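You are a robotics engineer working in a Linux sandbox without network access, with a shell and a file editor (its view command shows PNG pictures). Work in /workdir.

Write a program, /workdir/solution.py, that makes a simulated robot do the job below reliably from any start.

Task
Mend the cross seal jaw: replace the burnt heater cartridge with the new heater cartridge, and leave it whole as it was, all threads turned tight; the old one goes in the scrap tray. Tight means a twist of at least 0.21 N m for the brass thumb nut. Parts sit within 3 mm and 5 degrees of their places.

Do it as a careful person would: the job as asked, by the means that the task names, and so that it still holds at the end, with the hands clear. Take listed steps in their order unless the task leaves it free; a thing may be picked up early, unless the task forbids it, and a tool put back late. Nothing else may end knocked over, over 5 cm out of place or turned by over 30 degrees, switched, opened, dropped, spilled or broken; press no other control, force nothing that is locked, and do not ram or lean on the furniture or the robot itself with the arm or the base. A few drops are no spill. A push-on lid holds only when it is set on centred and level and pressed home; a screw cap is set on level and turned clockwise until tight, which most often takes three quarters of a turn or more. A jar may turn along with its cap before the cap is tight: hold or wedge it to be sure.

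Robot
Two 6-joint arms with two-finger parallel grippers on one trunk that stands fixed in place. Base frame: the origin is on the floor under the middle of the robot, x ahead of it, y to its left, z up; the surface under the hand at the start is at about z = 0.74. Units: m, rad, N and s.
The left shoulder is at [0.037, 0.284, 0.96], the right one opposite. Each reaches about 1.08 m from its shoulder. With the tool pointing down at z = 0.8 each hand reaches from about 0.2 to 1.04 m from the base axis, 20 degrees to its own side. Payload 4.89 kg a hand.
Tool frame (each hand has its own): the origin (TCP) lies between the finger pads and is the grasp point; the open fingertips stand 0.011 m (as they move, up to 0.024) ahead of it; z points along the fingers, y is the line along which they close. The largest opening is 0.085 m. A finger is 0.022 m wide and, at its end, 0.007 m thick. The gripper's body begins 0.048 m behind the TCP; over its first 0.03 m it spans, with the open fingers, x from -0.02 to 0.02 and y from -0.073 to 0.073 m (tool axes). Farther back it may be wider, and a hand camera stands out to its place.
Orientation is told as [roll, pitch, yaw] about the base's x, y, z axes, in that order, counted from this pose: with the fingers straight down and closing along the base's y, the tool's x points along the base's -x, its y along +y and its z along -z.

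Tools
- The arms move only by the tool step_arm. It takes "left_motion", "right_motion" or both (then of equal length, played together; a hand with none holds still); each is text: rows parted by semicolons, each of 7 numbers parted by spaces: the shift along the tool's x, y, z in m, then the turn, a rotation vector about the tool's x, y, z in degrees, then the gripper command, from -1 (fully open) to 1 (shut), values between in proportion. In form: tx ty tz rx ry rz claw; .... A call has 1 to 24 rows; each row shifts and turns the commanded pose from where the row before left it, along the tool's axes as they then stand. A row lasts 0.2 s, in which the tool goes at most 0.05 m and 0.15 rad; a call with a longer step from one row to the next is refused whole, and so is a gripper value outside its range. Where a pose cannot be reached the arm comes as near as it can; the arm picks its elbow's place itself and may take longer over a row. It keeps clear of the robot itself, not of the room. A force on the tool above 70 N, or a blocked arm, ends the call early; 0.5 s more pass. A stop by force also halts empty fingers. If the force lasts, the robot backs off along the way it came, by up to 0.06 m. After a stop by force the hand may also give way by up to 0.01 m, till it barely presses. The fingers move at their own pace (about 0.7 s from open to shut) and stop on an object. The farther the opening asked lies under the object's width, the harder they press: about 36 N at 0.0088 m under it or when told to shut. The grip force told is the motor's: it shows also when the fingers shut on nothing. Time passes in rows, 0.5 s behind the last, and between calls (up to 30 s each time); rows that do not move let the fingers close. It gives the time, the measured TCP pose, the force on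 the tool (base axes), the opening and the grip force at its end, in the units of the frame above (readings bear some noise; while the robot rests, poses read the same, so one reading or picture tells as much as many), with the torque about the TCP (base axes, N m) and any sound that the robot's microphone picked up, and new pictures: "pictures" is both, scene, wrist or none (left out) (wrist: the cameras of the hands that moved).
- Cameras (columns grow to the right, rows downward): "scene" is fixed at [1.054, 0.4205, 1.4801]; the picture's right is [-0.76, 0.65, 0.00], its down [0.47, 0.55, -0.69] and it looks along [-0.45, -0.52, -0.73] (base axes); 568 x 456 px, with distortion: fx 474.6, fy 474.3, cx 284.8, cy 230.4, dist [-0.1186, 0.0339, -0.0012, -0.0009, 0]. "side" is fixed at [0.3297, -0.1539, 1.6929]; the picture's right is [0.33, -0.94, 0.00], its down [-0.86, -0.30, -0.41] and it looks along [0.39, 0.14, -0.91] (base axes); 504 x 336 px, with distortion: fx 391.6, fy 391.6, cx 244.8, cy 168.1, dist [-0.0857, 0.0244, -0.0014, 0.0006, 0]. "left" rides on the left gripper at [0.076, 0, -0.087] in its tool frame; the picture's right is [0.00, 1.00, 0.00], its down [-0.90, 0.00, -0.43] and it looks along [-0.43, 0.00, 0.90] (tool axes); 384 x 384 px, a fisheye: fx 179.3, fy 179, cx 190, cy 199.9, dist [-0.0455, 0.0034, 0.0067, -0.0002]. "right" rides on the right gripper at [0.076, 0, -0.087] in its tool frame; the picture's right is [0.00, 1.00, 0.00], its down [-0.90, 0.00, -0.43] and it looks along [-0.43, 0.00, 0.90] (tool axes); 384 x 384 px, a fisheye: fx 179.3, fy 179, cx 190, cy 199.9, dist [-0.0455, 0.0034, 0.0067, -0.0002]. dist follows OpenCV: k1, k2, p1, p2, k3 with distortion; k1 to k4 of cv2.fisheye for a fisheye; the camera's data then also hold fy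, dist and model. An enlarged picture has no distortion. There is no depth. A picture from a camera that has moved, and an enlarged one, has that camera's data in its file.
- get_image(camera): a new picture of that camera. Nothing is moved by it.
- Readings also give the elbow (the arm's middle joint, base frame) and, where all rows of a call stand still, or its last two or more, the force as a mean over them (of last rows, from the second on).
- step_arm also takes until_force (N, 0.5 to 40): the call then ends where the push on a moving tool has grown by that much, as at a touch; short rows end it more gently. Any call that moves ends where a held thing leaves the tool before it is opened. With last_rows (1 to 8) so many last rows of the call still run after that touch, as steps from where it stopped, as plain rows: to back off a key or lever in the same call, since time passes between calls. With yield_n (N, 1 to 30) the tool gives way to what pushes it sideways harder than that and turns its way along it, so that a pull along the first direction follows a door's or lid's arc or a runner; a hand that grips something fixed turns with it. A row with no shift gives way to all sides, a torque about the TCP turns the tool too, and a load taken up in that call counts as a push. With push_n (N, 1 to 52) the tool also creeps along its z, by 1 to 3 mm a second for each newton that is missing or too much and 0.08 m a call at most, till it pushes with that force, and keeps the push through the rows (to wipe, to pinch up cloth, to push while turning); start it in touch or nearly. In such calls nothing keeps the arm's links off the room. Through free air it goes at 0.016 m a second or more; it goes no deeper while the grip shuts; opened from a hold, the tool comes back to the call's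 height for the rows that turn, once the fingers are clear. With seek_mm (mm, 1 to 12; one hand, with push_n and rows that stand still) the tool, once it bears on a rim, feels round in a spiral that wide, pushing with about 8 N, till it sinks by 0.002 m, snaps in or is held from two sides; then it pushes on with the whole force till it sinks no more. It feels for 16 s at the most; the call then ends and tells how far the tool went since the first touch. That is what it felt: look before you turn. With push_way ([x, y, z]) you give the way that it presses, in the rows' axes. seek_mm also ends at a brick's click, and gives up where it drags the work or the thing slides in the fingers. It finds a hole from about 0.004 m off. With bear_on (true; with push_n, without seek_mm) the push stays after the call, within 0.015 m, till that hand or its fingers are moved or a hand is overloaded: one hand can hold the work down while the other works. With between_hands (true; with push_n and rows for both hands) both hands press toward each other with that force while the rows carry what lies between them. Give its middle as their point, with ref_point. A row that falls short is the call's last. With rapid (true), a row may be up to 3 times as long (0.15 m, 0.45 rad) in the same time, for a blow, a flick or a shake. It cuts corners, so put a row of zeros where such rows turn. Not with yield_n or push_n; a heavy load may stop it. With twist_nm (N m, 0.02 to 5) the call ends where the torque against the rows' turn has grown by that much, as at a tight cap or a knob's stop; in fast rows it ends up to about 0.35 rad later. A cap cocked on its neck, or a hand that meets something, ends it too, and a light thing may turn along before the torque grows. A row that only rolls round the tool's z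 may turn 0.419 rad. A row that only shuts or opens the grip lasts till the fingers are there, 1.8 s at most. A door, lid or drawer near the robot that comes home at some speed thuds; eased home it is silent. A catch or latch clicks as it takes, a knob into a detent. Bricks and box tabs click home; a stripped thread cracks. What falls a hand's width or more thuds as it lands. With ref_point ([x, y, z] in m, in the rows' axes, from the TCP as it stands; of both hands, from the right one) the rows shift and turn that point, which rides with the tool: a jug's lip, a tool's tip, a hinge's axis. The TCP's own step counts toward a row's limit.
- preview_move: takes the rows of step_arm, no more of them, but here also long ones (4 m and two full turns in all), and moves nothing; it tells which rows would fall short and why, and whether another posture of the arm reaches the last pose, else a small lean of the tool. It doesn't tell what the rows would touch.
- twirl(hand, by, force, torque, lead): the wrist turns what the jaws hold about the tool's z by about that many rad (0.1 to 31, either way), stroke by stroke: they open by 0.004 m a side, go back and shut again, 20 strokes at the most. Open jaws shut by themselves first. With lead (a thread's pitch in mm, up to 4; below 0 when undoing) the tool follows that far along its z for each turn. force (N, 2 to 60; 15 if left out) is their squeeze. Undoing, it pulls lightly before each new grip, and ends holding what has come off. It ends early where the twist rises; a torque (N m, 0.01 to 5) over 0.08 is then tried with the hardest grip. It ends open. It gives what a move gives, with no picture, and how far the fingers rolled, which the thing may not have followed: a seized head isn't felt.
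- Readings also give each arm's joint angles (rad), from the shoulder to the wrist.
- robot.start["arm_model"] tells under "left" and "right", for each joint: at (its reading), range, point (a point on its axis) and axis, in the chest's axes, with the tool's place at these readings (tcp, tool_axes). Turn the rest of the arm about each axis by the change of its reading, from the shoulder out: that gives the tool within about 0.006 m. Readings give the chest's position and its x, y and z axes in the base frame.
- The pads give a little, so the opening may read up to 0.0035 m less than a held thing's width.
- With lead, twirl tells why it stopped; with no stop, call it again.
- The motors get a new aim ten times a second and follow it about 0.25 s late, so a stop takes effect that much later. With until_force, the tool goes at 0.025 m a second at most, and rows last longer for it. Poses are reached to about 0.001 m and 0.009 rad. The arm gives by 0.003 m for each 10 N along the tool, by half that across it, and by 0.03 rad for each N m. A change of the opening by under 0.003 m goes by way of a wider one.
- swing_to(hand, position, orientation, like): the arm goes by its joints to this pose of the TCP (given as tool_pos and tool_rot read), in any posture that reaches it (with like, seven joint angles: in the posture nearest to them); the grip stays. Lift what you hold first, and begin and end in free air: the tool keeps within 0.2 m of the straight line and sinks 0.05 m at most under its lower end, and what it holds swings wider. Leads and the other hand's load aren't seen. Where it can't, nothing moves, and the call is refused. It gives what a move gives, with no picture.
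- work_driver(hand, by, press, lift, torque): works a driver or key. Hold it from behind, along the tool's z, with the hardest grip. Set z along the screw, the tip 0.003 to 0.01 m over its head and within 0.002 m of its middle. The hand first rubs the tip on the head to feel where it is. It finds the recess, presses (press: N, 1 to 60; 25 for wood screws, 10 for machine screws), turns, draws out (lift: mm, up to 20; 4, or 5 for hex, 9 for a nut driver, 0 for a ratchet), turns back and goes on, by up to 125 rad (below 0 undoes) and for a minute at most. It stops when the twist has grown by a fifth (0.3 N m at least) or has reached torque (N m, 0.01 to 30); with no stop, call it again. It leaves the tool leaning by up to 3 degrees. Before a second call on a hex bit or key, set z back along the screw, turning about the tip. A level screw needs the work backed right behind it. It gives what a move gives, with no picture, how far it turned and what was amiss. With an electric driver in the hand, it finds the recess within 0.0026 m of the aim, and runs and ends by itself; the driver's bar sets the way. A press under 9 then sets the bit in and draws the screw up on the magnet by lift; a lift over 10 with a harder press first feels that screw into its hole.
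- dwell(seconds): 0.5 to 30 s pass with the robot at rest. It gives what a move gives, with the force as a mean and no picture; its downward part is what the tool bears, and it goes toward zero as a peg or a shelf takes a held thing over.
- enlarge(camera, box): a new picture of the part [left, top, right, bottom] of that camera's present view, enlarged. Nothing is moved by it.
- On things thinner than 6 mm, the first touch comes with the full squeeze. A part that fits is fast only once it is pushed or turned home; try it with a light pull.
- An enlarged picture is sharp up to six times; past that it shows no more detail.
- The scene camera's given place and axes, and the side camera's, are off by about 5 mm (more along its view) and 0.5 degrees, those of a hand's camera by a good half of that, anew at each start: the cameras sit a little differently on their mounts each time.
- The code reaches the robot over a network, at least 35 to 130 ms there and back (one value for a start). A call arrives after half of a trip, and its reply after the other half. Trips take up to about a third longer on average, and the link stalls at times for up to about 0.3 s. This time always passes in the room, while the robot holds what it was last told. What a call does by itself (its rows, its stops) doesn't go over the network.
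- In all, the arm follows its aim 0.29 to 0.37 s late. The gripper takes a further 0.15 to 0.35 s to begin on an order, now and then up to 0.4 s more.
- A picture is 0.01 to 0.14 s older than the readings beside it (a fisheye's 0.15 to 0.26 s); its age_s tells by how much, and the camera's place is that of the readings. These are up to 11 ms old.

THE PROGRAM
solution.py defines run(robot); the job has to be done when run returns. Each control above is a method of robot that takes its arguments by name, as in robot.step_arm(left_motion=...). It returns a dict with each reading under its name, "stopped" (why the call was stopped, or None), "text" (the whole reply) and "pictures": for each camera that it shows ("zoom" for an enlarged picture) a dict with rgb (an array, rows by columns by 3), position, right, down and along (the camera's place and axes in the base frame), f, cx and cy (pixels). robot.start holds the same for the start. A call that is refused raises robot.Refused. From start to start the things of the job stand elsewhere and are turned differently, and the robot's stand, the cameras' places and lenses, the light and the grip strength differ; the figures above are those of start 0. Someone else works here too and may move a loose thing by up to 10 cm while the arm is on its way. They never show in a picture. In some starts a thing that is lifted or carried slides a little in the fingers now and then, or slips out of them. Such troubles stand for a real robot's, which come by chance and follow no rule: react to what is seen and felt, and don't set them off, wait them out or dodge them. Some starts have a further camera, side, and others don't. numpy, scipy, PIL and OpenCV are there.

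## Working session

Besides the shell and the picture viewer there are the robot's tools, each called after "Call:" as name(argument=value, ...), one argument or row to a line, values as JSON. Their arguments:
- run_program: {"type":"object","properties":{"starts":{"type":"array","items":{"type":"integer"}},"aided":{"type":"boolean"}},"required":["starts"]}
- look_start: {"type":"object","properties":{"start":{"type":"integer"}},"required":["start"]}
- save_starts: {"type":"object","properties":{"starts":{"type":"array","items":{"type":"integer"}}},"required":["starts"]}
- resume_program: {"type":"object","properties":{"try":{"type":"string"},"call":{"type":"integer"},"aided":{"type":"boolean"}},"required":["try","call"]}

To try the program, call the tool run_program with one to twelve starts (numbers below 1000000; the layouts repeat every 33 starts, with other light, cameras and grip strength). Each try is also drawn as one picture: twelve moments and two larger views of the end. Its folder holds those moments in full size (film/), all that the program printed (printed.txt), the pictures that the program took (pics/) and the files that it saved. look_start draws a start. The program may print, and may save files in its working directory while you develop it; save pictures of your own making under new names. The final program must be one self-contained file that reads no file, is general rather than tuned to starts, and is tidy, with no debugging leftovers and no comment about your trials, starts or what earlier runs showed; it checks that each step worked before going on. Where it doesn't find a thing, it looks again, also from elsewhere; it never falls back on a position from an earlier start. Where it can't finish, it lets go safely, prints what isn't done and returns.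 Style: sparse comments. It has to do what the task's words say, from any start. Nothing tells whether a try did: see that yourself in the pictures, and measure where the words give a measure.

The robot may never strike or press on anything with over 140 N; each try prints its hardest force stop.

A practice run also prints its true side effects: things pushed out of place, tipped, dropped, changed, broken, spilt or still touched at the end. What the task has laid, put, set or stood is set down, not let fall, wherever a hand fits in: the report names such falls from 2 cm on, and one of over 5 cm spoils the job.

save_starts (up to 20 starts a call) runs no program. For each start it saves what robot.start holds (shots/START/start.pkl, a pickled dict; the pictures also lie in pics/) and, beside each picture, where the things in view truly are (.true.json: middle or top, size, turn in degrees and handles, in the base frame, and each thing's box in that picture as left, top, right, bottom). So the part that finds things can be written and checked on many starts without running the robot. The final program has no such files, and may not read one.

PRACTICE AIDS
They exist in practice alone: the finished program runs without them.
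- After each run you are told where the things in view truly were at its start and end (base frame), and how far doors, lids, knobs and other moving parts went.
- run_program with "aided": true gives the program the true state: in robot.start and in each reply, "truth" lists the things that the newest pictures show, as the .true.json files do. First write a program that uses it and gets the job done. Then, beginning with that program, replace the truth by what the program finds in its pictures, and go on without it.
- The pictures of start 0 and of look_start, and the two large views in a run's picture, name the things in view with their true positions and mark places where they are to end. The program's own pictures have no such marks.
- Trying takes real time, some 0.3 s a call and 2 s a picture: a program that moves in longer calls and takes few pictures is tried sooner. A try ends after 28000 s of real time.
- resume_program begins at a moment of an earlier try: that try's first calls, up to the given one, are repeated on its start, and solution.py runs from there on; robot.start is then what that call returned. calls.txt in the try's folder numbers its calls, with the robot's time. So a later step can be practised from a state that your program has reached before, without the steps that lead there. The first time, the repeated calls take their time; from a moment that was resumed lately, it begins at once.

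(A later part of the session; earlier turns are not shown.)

View /workdir/view/scenes0.png

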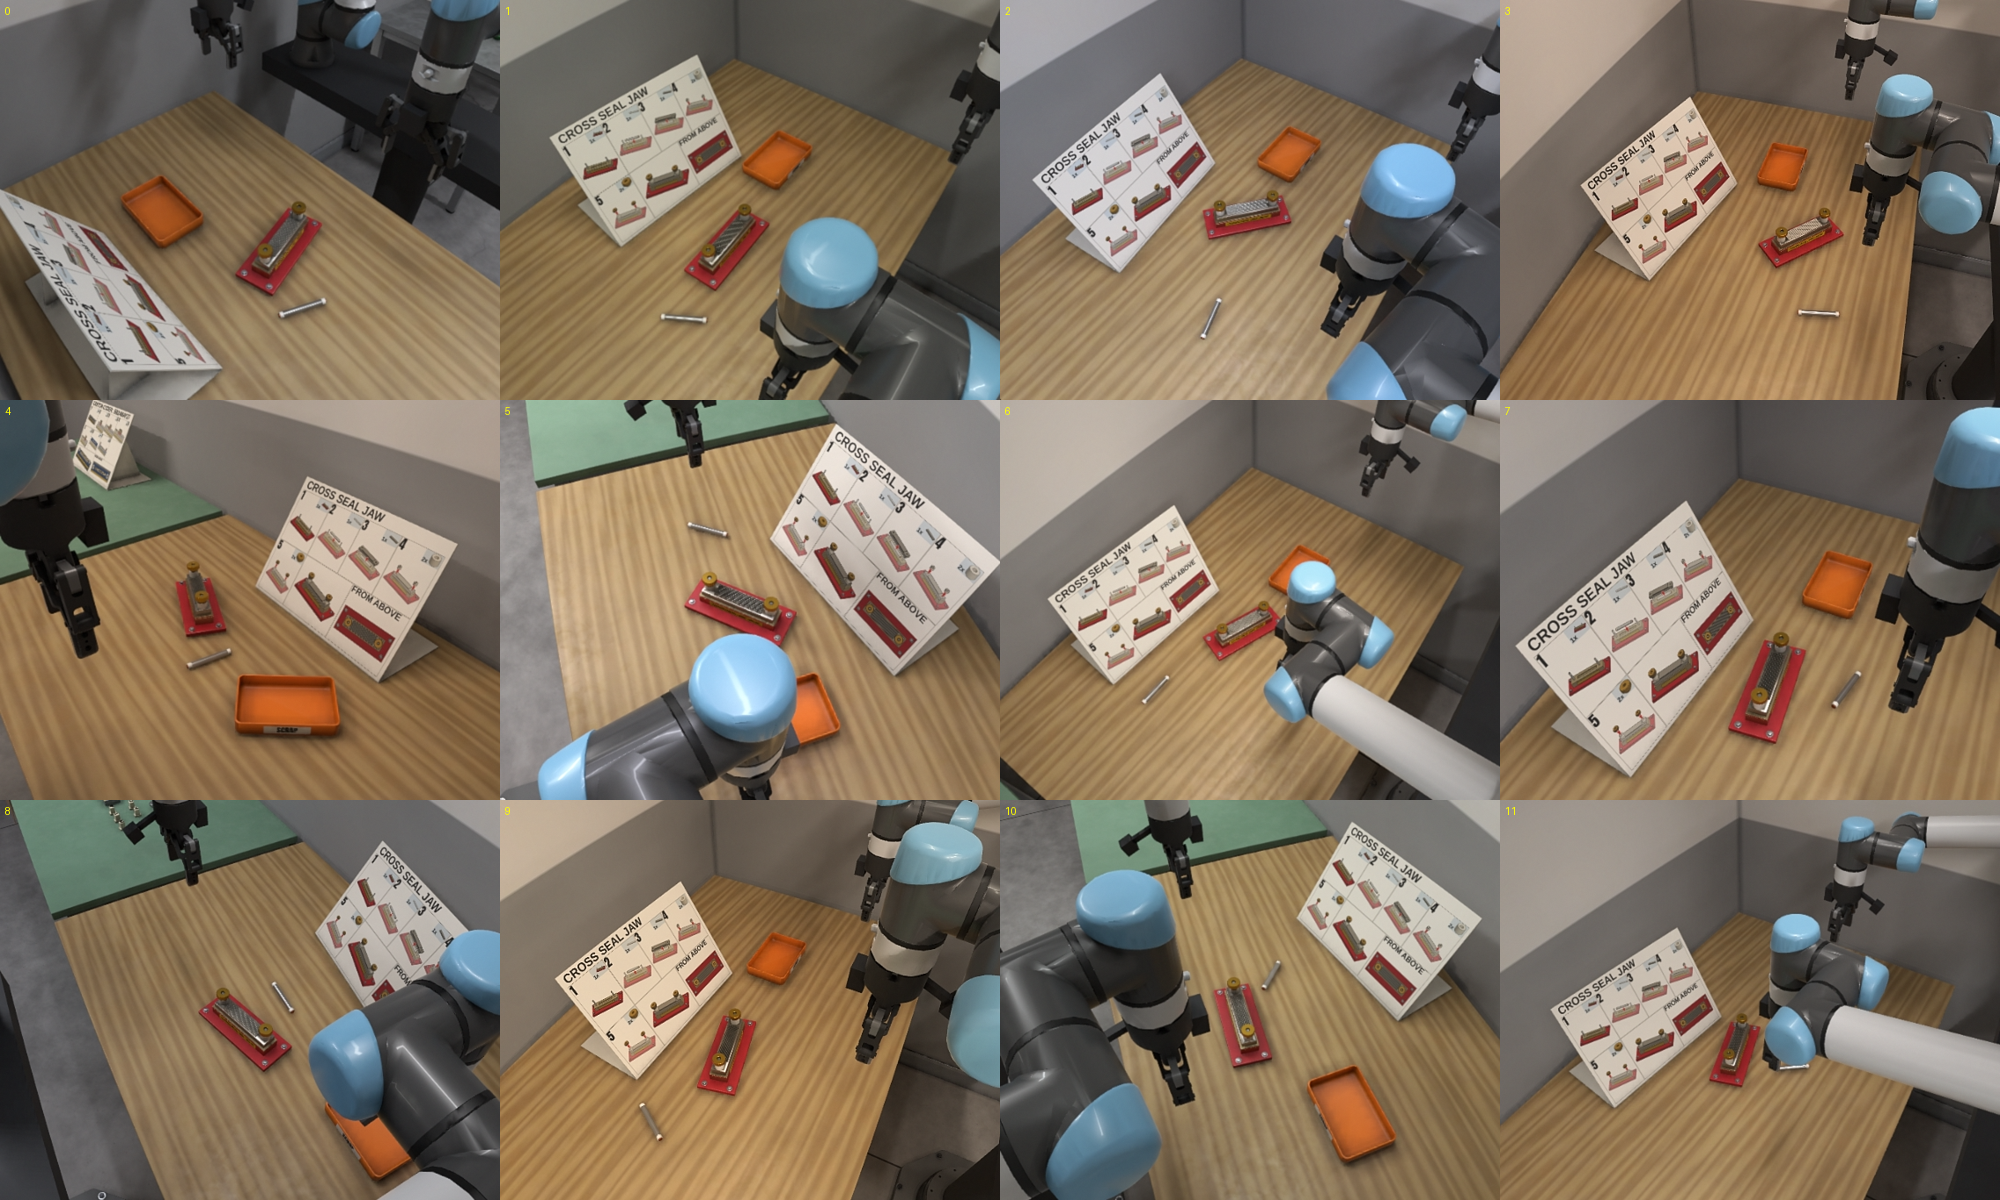

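View /workdir/view/scenes12.png

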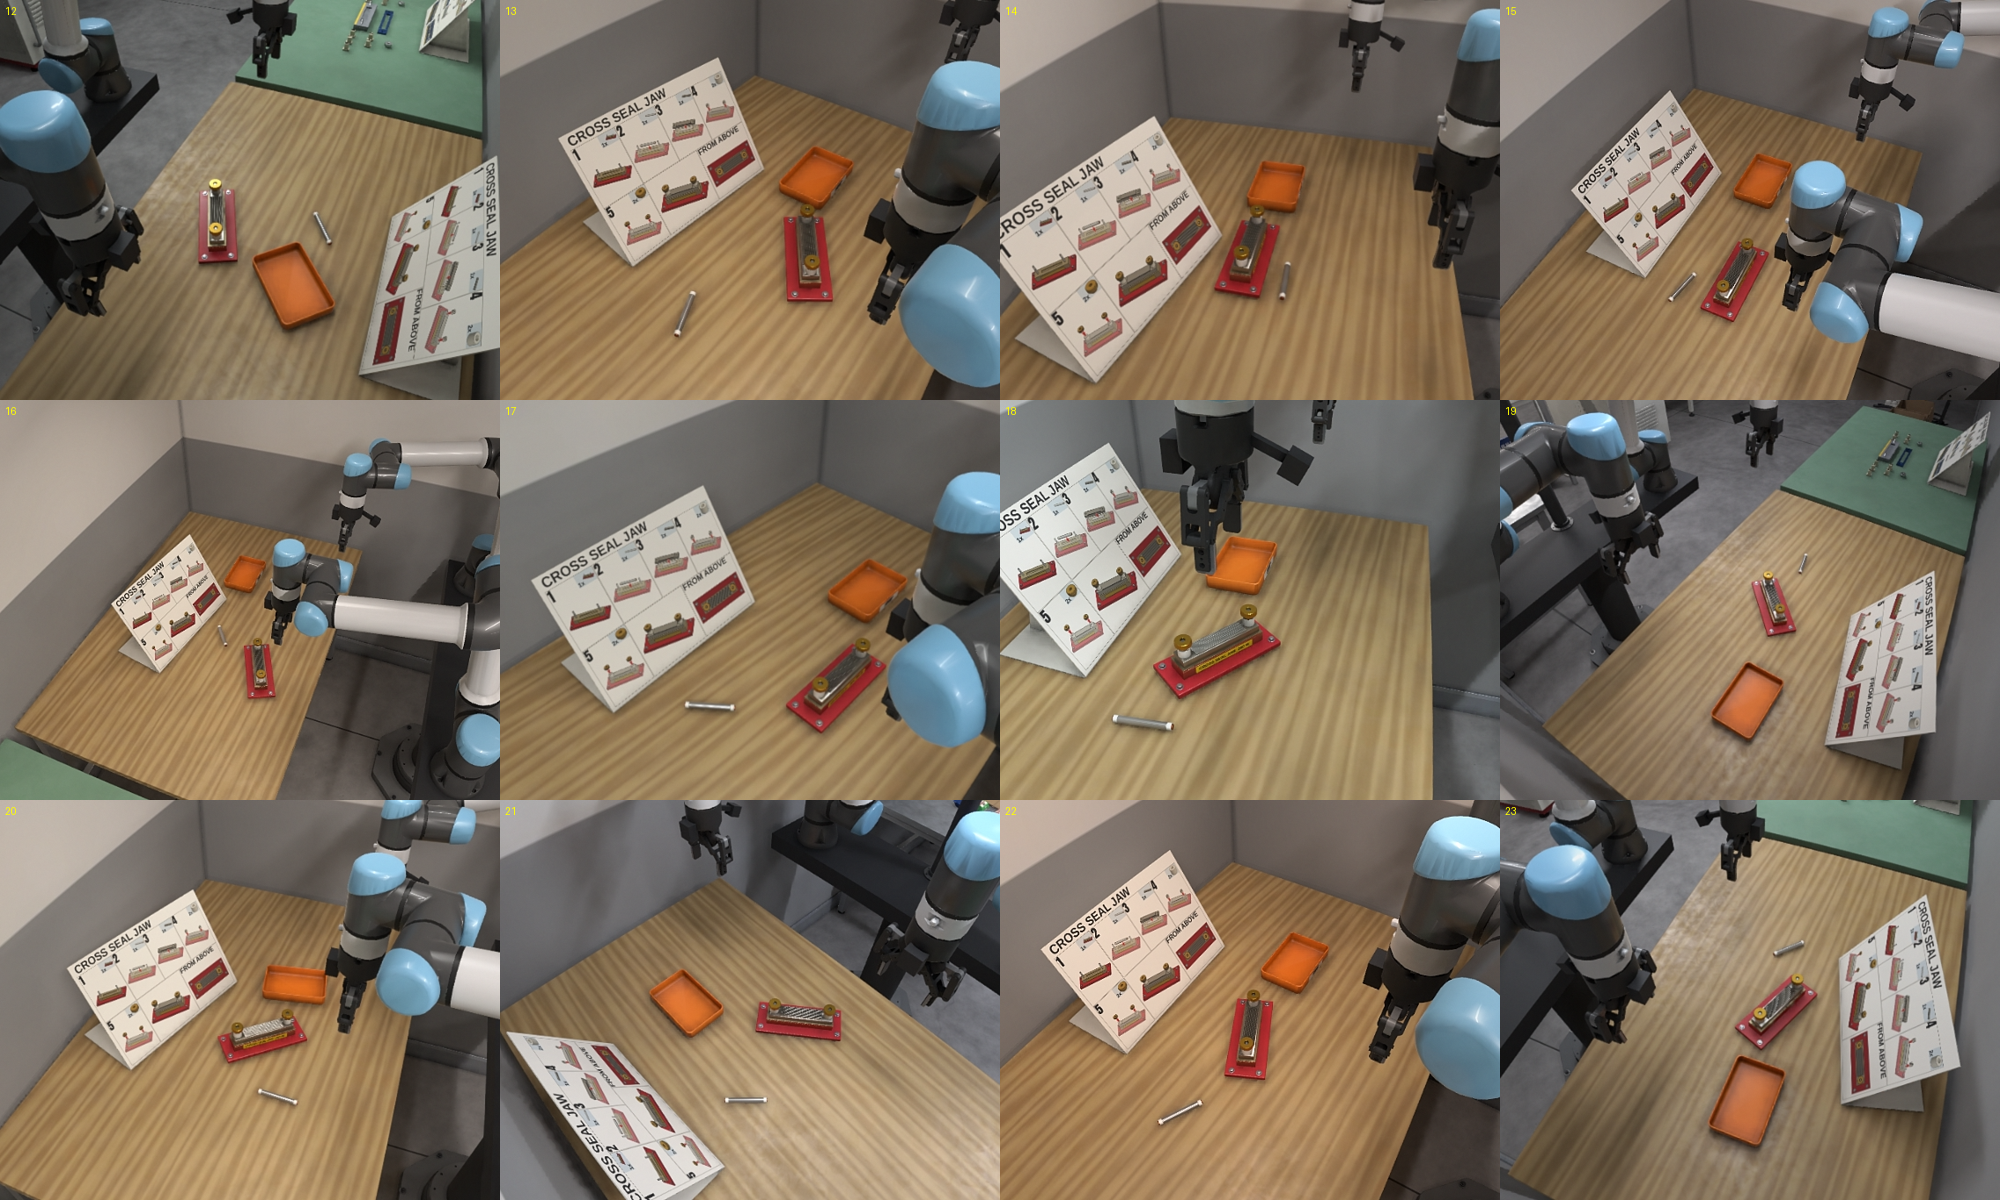

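View /workdir/view/scenes24.png

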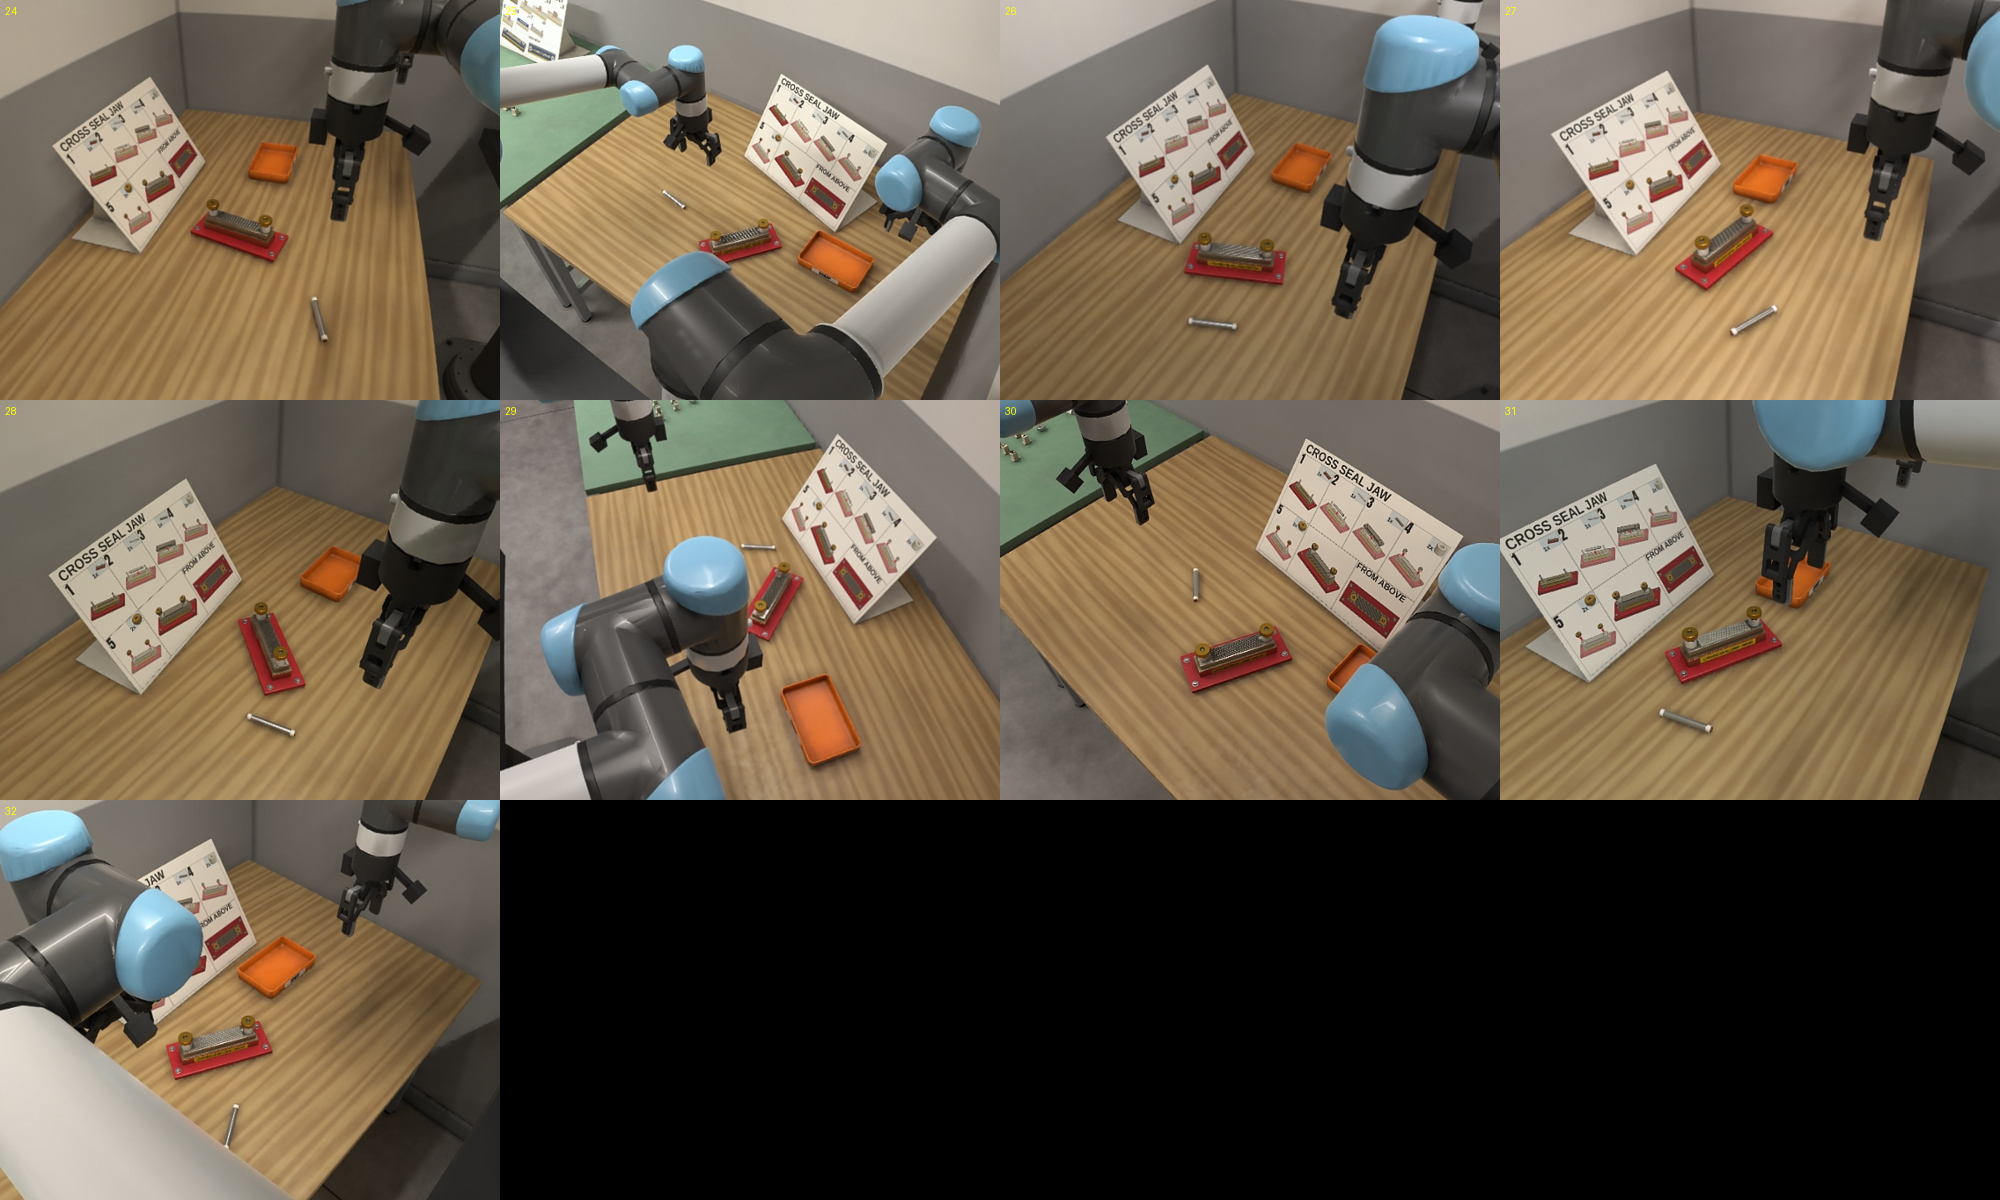

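```bash
cd /workdir; cat > dev/base.py <<'E'
import numpy as np, cv2, pickle
from scipy.spatial.transform import Rotation as Rot
R0=np.diag([-1.,1.,-1.])
def rot_of(rpy): return Rot.from_euler('xyz',rpy).as_matrix()@R0
def project(pic,P):
    P=np.atleast_2d(P)-pic['position']
    c=np.stack([P@pic['right'],P@pic['down'],P@pic['along']],1)
    x,y=c[:,0]/c[:,2],c[:,1]/c[:,2]
    m=pic.get('model'); d=pic.get('dist')
    if m=='fisheye':
        r=np.hypot(c[:,0],c[:,1])+1e-12; t=np.arctan2(r,c[:,2])
        td=t*(1+d[0]*t**2+d[1]*t**4+d[2]*t**6+d[3]*t**8); x,y=c[:,0]/r*td,c[:,1]/r*td
    elif m=='radial':
        r2=x*x+y*y; k=1+d[0]*r2+d[1]*r2*r2+d[4]*r2**3
        x,y=x*k+2*d[2]*x*y+d[3]*(r2+2*x*x),y*k+d[2]*(r2+2*y*y)+2*d[3]*x*y
    return np.stack([pic['f']*x+pic['cx'],pic.get('fy',pic['f'])*y+pic['cy']],1)
class Arm:
    def __init__(s,robot,h):
        s.r=robot;s.h=h;s.last=robot.start
        s.p=np.array(robot.start[h+'_tool_pos']);s.R=rot_of(robot.start[h+'_tool_rot']);s.g=-1
    def sync(s,o=None):
        o=o or s.last
        s.p=np.array(o[s.h+'_tool_pos']);s.R=rot_of(o[s.h+'_tool_rot'])
    def move(s,p=None,rpy=None,g=None,step=0.04,hold=0,R=None,**kw):
        p=s.p if p is None else np.array(p,float)
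        R=(s.R if rpy is None else rot_of(rpy)) if R is None else R
        if g is not None: s.g=g
        rv=Rot.from_matrix(s.R.T@R).as_rotvec()
        n=int(max(1,np.ceil(np.linalg.norm(p-s.p)/step),np.ceil(np.linalg.norm(rv)/0.14)))
        rows=[];Rc=s.R
        for i in range(n):
            rows.append([*(Rc.T@(p-s.p)/n),*np.degrees(rv/n),s.g]);Rc=Rc@Rot.from_rotvec(rv/n).as_matrix()
        rows+=[[0]*6+[s.g]]*hold
        for i in range(0,len(rows),24):
            o=s.r.step_arm(**{s.h+'_motion':';'.join(' '.join('%.6f'%v for v in r) for r in rows[i:i+24])},**kw)
            if o['stopped']: break
        s.last=o
        if o['stopped']: s.sync()
        else: s.p,s.R=p,R
        h=s.h
        print('mv',np.round(p,4),'->',o[h+'_tool_pos'],o[h+'_tool_rot'],'F',o[h+'_ft_force'],'T',o[h+'_torque'],'w',o[h+'_width'],o[h+'_grip_force'],o['stopped'],'t',o['t'])
        return o
def zoom(robot,cam,pic,P,half):
    u,v=project(pic,P)[0]
    return robot.enlarge(camera=cam,box=[int(u-half),int(v-half),int(u+half),int(v+half)])
E
cat dev/base.py > solution.py; cat >> solution.py <<'E'
def run(robot):
    print([m for m in dir(robot) if not m.startswith('_')])
    print(robot.start.get('truth'))
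    o=robot.enlarge(camera='side',box=[200,0,410,130]); print(o['text']); print({k:(v.shape if k=='rgb' else v) for k,v in o['pictures']['zoom'].items()})
    o=robot.enlarge(camera='side',box=[200,0,300,60])
    o=robot.enlarge(camera='side',box=[295,5,395,70])
    o=robot.enlarge(camera='side',box=[205,45,305,110])
    o=robot.enlarge(camera='side',box=[165,135,260,230])
    o=robot.enlarge(camera='scene',box=[260,225,380,370])
    a=Arm(robot,'left')
    a.move([0.658,0.058,0.90],[0,0,np.radians(16)])
    o=robot.get_image(camera='left'); print(o['text']); pic=o['pictures']['left']
    o=zoom(robot,'left',pic,[0.658,0.058,0.8],100);print({k:(v.shape if k=='rgb' else v) for k,v in o['pictures']['zoom'].items()})
    o=zoom(robot,'left',pic,[0.592,0.04,0.82],32);print({k:(v.shape if k=='rgb' else v) for k,v in o['pictures']['zoom'].items()})
    a.move([0.658,0.058,0.86],[0,0,np.radians(-74)])
    o=robot.get_image(camera='left'); pic=o['pictures']['left']
    o=zoom(robot,'left',pic,[0.658,0.058,0.8],120)
    o=zoom(robot,'left',pic,[0.592,0.04,0.81],40)
    a.move([0.658,0.058,0.95],[0,0,0])
    a.move([0.85,0.1,0.95],[0,-0.6,0])
    o=robot.get_image(camera='left'); pic=o['pictures']['left']
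    print(o['text'])
E
```

```text
(no output)
```

Call:
run_program(
  starts=[0],
  aided=true,
)

```text
start 0: the program ran to its end; ended at 11 s after 17 calls; force stops 0; side effects: none; picture: runs/003_start0/film.png
truly, at the start (base frame, m): spare jaw block middle [0.658, 0.058, 0.78], turned -164.0 degrees; new heater cartridge middle [0.725, 0.19, 0.746], turned -22.0 degrees; ribbed crimp bar middle [0.658, 0.058, 0.784], turned -164.0 degrees; ceramic bush middle [0.723, 0.077, 0.798], turned -164.0 degrees; ceramic bush middle [0.592, 0.04, 0.798], turned -164.0 degrees; brass thumb nut middle [0.723, 0.077, 0.814], turned -164.0 degrees; brass thumb nut middle [0.592, 0.04, 0.814], turned -164.0 degrees; scrap tray top [0.795, -0.2, 0.744], turned -90.0 degrees; scrap tray middle [0.795, -0.2, 0.756], turned -90.0 degrees
truly, at the end (base frame, m): spare jaw block middle [0.658, 0.058, 0.78], turned -164.0 degrees; new heater cartridge middle [0.725, 0.19, 0.746], turned -22.0 degrees; ribbed crimp bar middle [0.658, 0.058, 0.784], turned -164.0 degrees; ceramic bush middle [0.723, 0.077, 0.798], turned -164.0 degrees; ceramic bush middle [0.592, 0.04, 0.798], turned -164.0 degrees; brass thumb nut middle [0.723, 0.077, 0.814], turned -164.0 degrees; brass thumb nut middle [0.592, 0.04, 0.814], turned -164.0 degrees; scrap tray top [0.795, -0.2, 0.744], turned -90.0 degrees; jaw leaflet middle [1.02, -0.025, 0.873], turned -88.0 degrees; scrap tray middle [0.795, -0.2, 0.756], turned -90.0 degrees
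 [0.74, 0.82]}, {'name': 'new heater cartridge', 'centre': [0.725, 0.19, 0.746], 'size': [0.1, 0.012, 0.012], 'yaw': -22.0, 'tilt': 0, 'foot_top_z': [0.74, 0.752]}, {'name': 'ribbed crimp bar', 'centre': [0.658, 0.058, 0.784], 'size': [0.16, 0.034, 0.017], 'yaw': -164.0, 'tilt': 0, 'foot_top_z': [0.776, 0.793]}, {'name': 'ceramic bush', 'centre': [0.723, 0.077, 0.798], 'size': [0.022, 0.022, 0.016], 'yaw': -164.0, 'tilt': 0, 'foot_top_z': [0.79, 0.806]}, {'name': 'ceramic bush', 'centre': [0.592, 0.04, 0.798], 'size': [0.022, 0.022, 0.016], 'yaw': -164.0, 'tilt': 0, 'foot_top_z': [0.79, 0.806]}, {'name': 'brass thumb nut', 'centre': [0.723, 0.077, 0.814], 'size': [0.03, 0.03, 0.017], 'yaw': -164.0, 'tilt': 0, 'foot_top_z': [0.806, 0.823]}, {'name': 'brass thumb nut', 'centre': [0.592, 0.04, 0.814], 'size': [0.03, 0.03, 0.017], 'yaw': -164.0, 'tilt': 0, 'foot_top_z': [0.806, 0.823]}, {'name': 'scrap tray', 'top': [0.795, -0.2, 0.744], 'size': [0.172, 0.112], 'yaw': -90.0}, {'name': 'scrap tray', 'centre': [0.795, -0.2, 0.756], 'size': [0.18, 0.12, 0.032], 'yaw': -90.0, 'tilt': 0, 'foot_top_z': [0.74, 0.772]}]
2.34 times; it has an f, cx and cy of its own
{'position': array([ 0.3297, -0.1539,  1.6929]), 'right': array([ 0.3337, -0.9427,  0.    ]), 'down': array([-0.8602, -0.3045, -0.409 ]), 'along': array([ 0.3855,  0.1365, -0.9125]), 'f': 916.5, 'cx': 106.6, 'cy': 412.4, 'age_s': 0.035, 'rgb': (332, 504, 3)}
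mv [0.658 0.058 0.9  ] -> [0.6547, 0.0618, 0.9008] [0.003, 0.004, 0.274] F [0.1, 0.8, -0.2] T [0.03, 0.03, -0.04] w 0.0852 0.0 None t 2.5
taken
{'position': array([0.5811, 0.0406, 0.9873]), 'right': array([-0.2718,  0.9623,  0.0039]), 'down': array([0.871 , 0.2443, 0.4262]), 'along': array([ 0.4092,  0.1193, -0.9046]), 'f': 250.4, 'cx': 204.9, 'cy': 212.2, 'age_s': 0.216, 'rgb': (384, 384, 3)}
{'position': array([0.581 , 0.0406, 0.987 ]), 'right': array([-0.2719,  0.9623,  0.0034]), 'down': array([0.8708, 0.2446, 0.4265]), 'along': array([ 0.4097,  0.1189, -0.9044]), 'f': 864.2, 'cx': 220.8, 'cy': 559.9, 'age_s': 0.24, 'rgb': (384, 384, 3)}
mv [0.658 0.058 0.86 ] -> [0.6573, 0.0584, 0.8593] [-0.003, 0.0, -1.293] F [-0.9, -0.3, 0.8] T [-0.01, -0.01, 0.01] w 0.0852 0.0 None t 6.0
mv [0.658 0.058 0.95 ] -> [0.6584, 0.0589, 0.9516] [0.002, -0.002, -0.002] F [-0.1, -0.8, 0.2] T [0.01, 0.04, -0.04] w 0.0852 0.1 None t 9.0
mv [0.85 0.1  0.95] -> [0.8494, 0.1012, 0.9517] [0.0, -0.593, -0.004] F [0.6, -0.3, 0.0] T [0.0, 0.0, 0.01] w 0.0852 0.1 None t 10.8
taken
```

```bash
cd /workdir; ls runs/003_start0 runs/003_start0/*/; cat runs/003_start0/calls.txt; head -c 600 runs/003_start0/printed.txt; cat > dev/sheet.py <<'E'
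import sys,glob,os
from PIL import Image, ImageDraw
out=sys.argv[1]; cols=int(sys.argv[2]); w=int(sys.argv[3]); fs=sys.argv[4:]
ims=[Image.open(f).convert('RGB') for f in fs]
ims=[im.resize((w,int(im.height*w/im.width)),Image.LANCZOS) for im in ims]
h=max(i.height for i in ims)
W=Image.new('RGB',(cols*w,((len(ims)+cols-1)//cols)*h))
for i,im in enumerate(ims):
    ImageDraw.Draw(im).text((3,3),'/'.join(fs[i].split('/')[-3:]).replace('/pics',''),fill=(255,255,0)); W.paste(im,(i%cols*w,i//cols*h))
W.save(out)
E
python3 dev/sheet.py view/a.png 3 660 $(ls runs/003_start0/pics/*zoom*.png | head -6); python3 dev/sheet.py view/b.png 3 660 $(ls runs/003_start0/pics/*.png | tail -8)
```

```text
runs/003_start0:
calls.txt
film
film.png
pics
printed.txt
solution.py

runs/003_start0/film/:
00_0s.png
01_0s.png
02_0s.png
03_6s.png
04_6s.png
05_6s.png
06_6s.png
07_6s.png
08_6s.png
09_11s.png
10_11s.png
11_11s.png

runs/003_start0/pics/:
000_left.json
000_left.png
000_right.json
000_right.png
000_scene.json
000_scene.png
000_side.json
000_side.png
001_zoom.json
001_zoom.png
002_zoom.json
002_zoom.png
003_zoom.json
003_zoom.png
004_zoom.json
004_zoom.png
005_zoom.json
005_zoom.png
006_zoom.json
006_zoom.png
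008_left.json
008_left.png
009_zoom.json
009_zoom.png
010_zoom.json
010_zoom.png
013_left.json
013_left.png
014_zoom.json
014_zoom.png
015_zoom.json
015_zoom.png
018_left.json
018_left.png
1 0.1 s enlarge
2 0.2 s enlarge
3 0.3 s enlarge
4 0.4 s enlarge
5 0.5 s enlarge
6 0.6 s enlarge
7 2.5 s step_arm
8 2.6 s get_image
9 2.7 s enlarge
10 2.8 s enlarge
11 6.0 s step_arm
12 6.1 s get_image
13 6.2 s enlarge
14 6.3 s enlarge
15 9.0 s step_arm
16 10.8 s step_arm
17 10.8 s get_image
['Refused', 'start']
[{'name': 'spare jaw block', 'centre': [0.658, 0.058, 0.78], 'size': [0.22, 0.09, 0.08], 'yaw': -164.0, 'tilt': 0, 'foot_top_z': [0.74, 0.82]}, {'name': 'new heater cartridge', 'centre': [0.725, 0.19, 0.746], 'size': [0.1, 0.012, 0.012], 'yaw': -22.0, 'tilt': 0, 'foot_top_z': [0.74, 0.752]}, {'name': 'ribbed crimp bar', 'centre': [0.658, 0.058, 0.784], 'size': [0.16, 0.034, 0.017], 'yaw': -164.0, 'tilt': 0, 'foot_top_z': [0.776, 0.793]}, {'name': 'ceramic bush', 'centre': [0.723, 0.077, 0.798], 'size': [0.022, 0.022, 0.016], 'yaw': -164.0, 'tilt': 0, 'foot_top_z': [0.79, 0
```

View /workdir/view/a.png

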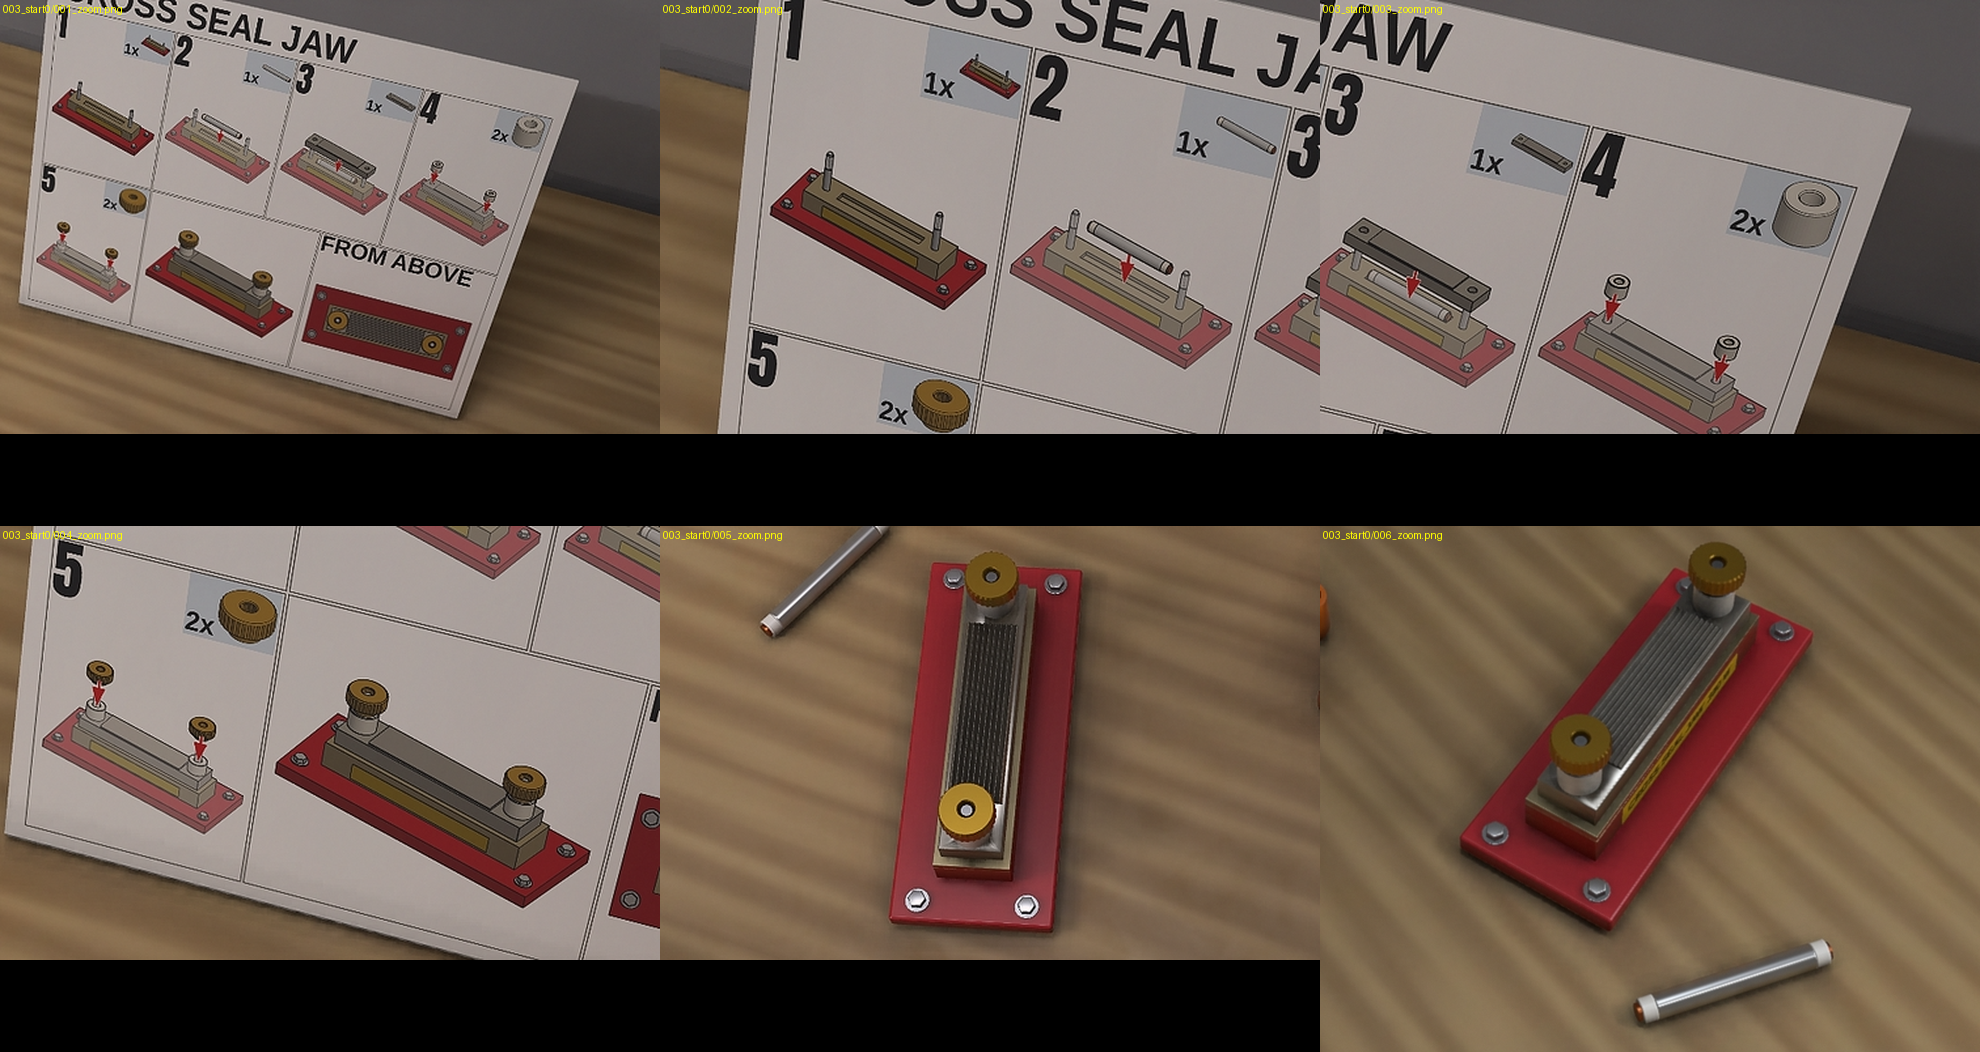

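View /workdir/view/b.png

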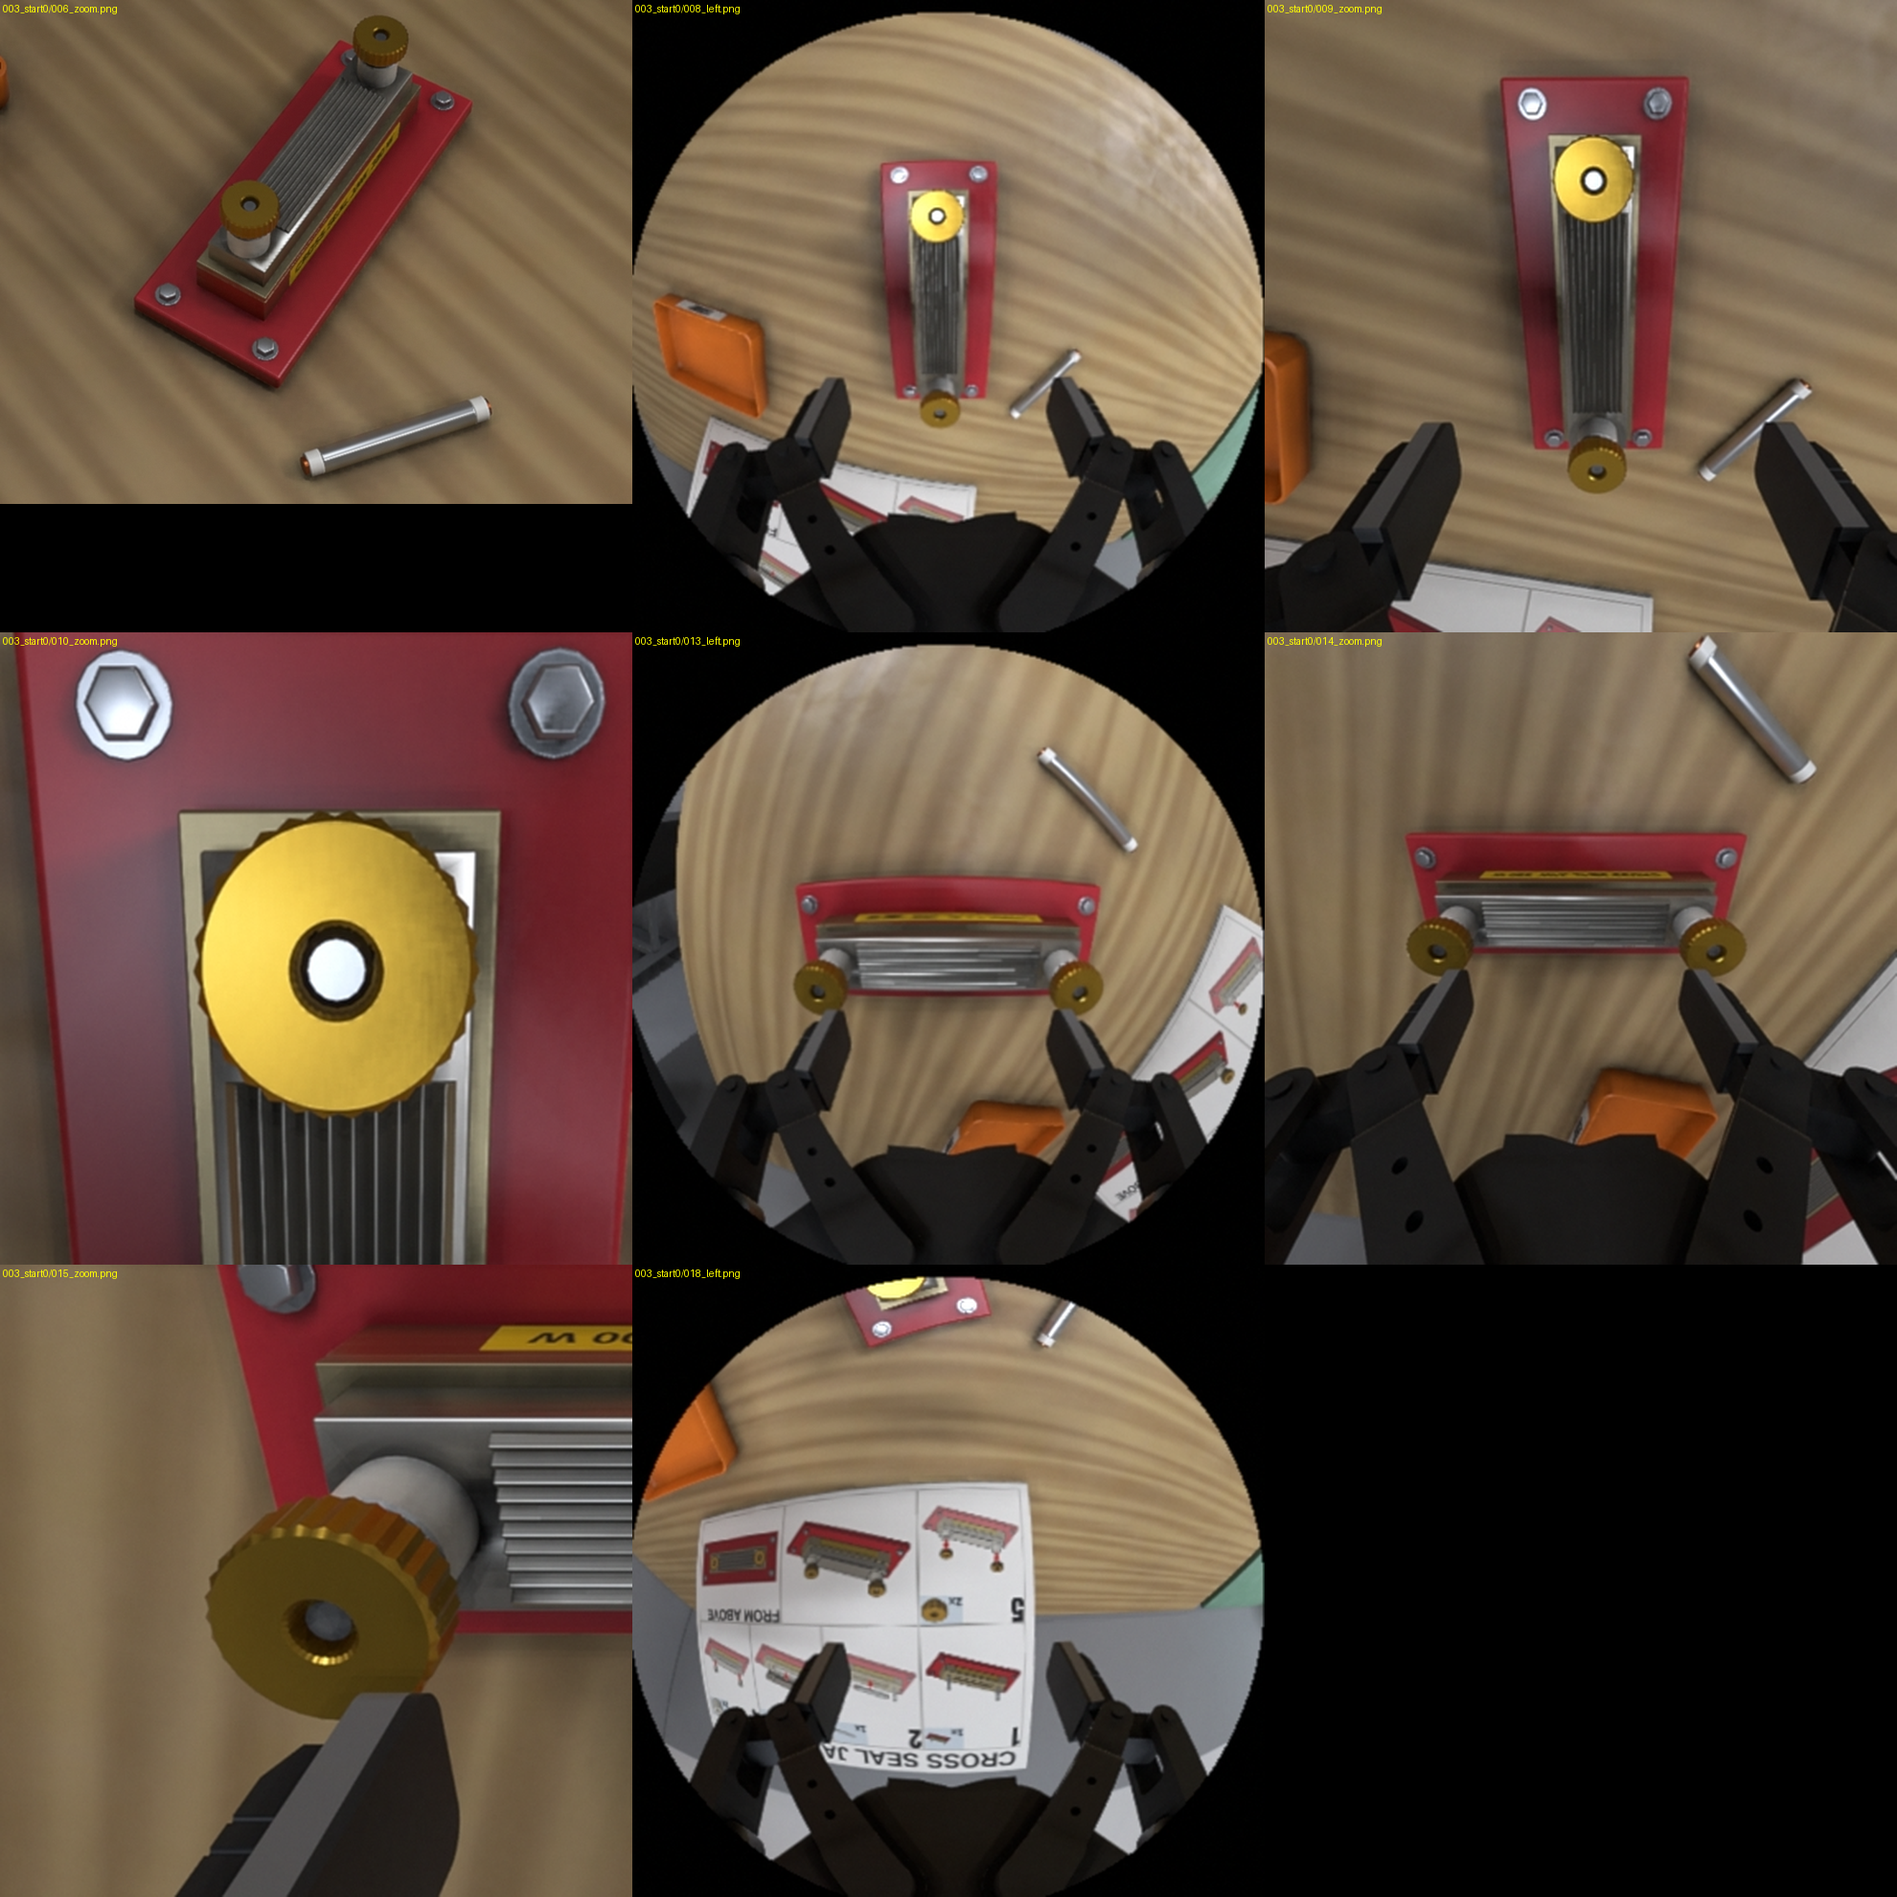

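```bash
cd /workdir; cat >> dev/base.py <<'E'
def goto(a,p,rpy=None,g=None,**kw):
    return a.move(p,rpy,g,**kw)
def tr(o,names=None):
    for t in o.get('truth',[]):
        if 'centre' in t and (names is None or any(n in t['name'] for n in names)): print('   ',t['name'],t['centre'],t['size'],t['yaw'],t['tilt'],t['foot_top_z'])
def gcmd(w): return float(np.clip(1-2*w/0.085,-1,1))
def snap(robot,h,box=[110,170,270,330]):
    return robot.enlarge(camera=h,box=box)
E
cat dev/base.py > solution.py; cat >> solution.py <<'E'
def run(robot):
    a=Arm(robot,'left')
    yaw=np.radians(-74)
    a.move([0.592,0.04,0.90],[0,0,yaw])
    for i in range(2):
        o=robot.dwell(seconds=1); print(o['left_tool_pos'],o['left_tool_rot'])
    o=a.move(hold=2)
    o=a.move([0.592,0.04,0.88],g=gcmd(0.05),hold=2)
    o=a.move([0.592,0.04,0.86],hold=2)
    o=a.move([0.592,0.04,0.836],hold=2)
    snap(robot,'left')
    o=a.move(g=1,hold=2)
    snap(robot,'left')
    o=robot.twirl(hand='left',by=-6.28,force=30,torque=0.5,lead=-1.25); print(o['text']); print(o.keys())
    o=robot.get_image(camera='scene'); tr(o,['nut'])
    o=robot.twirl(hand='left',by=-31,force=30,torque=0.5,lead=-1.25); print(o['text'])
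    o=robot.get_image(camera='scene'); tr(o,['nut'])
    snap(robot,'left')
E
```

```text
(no output)
```

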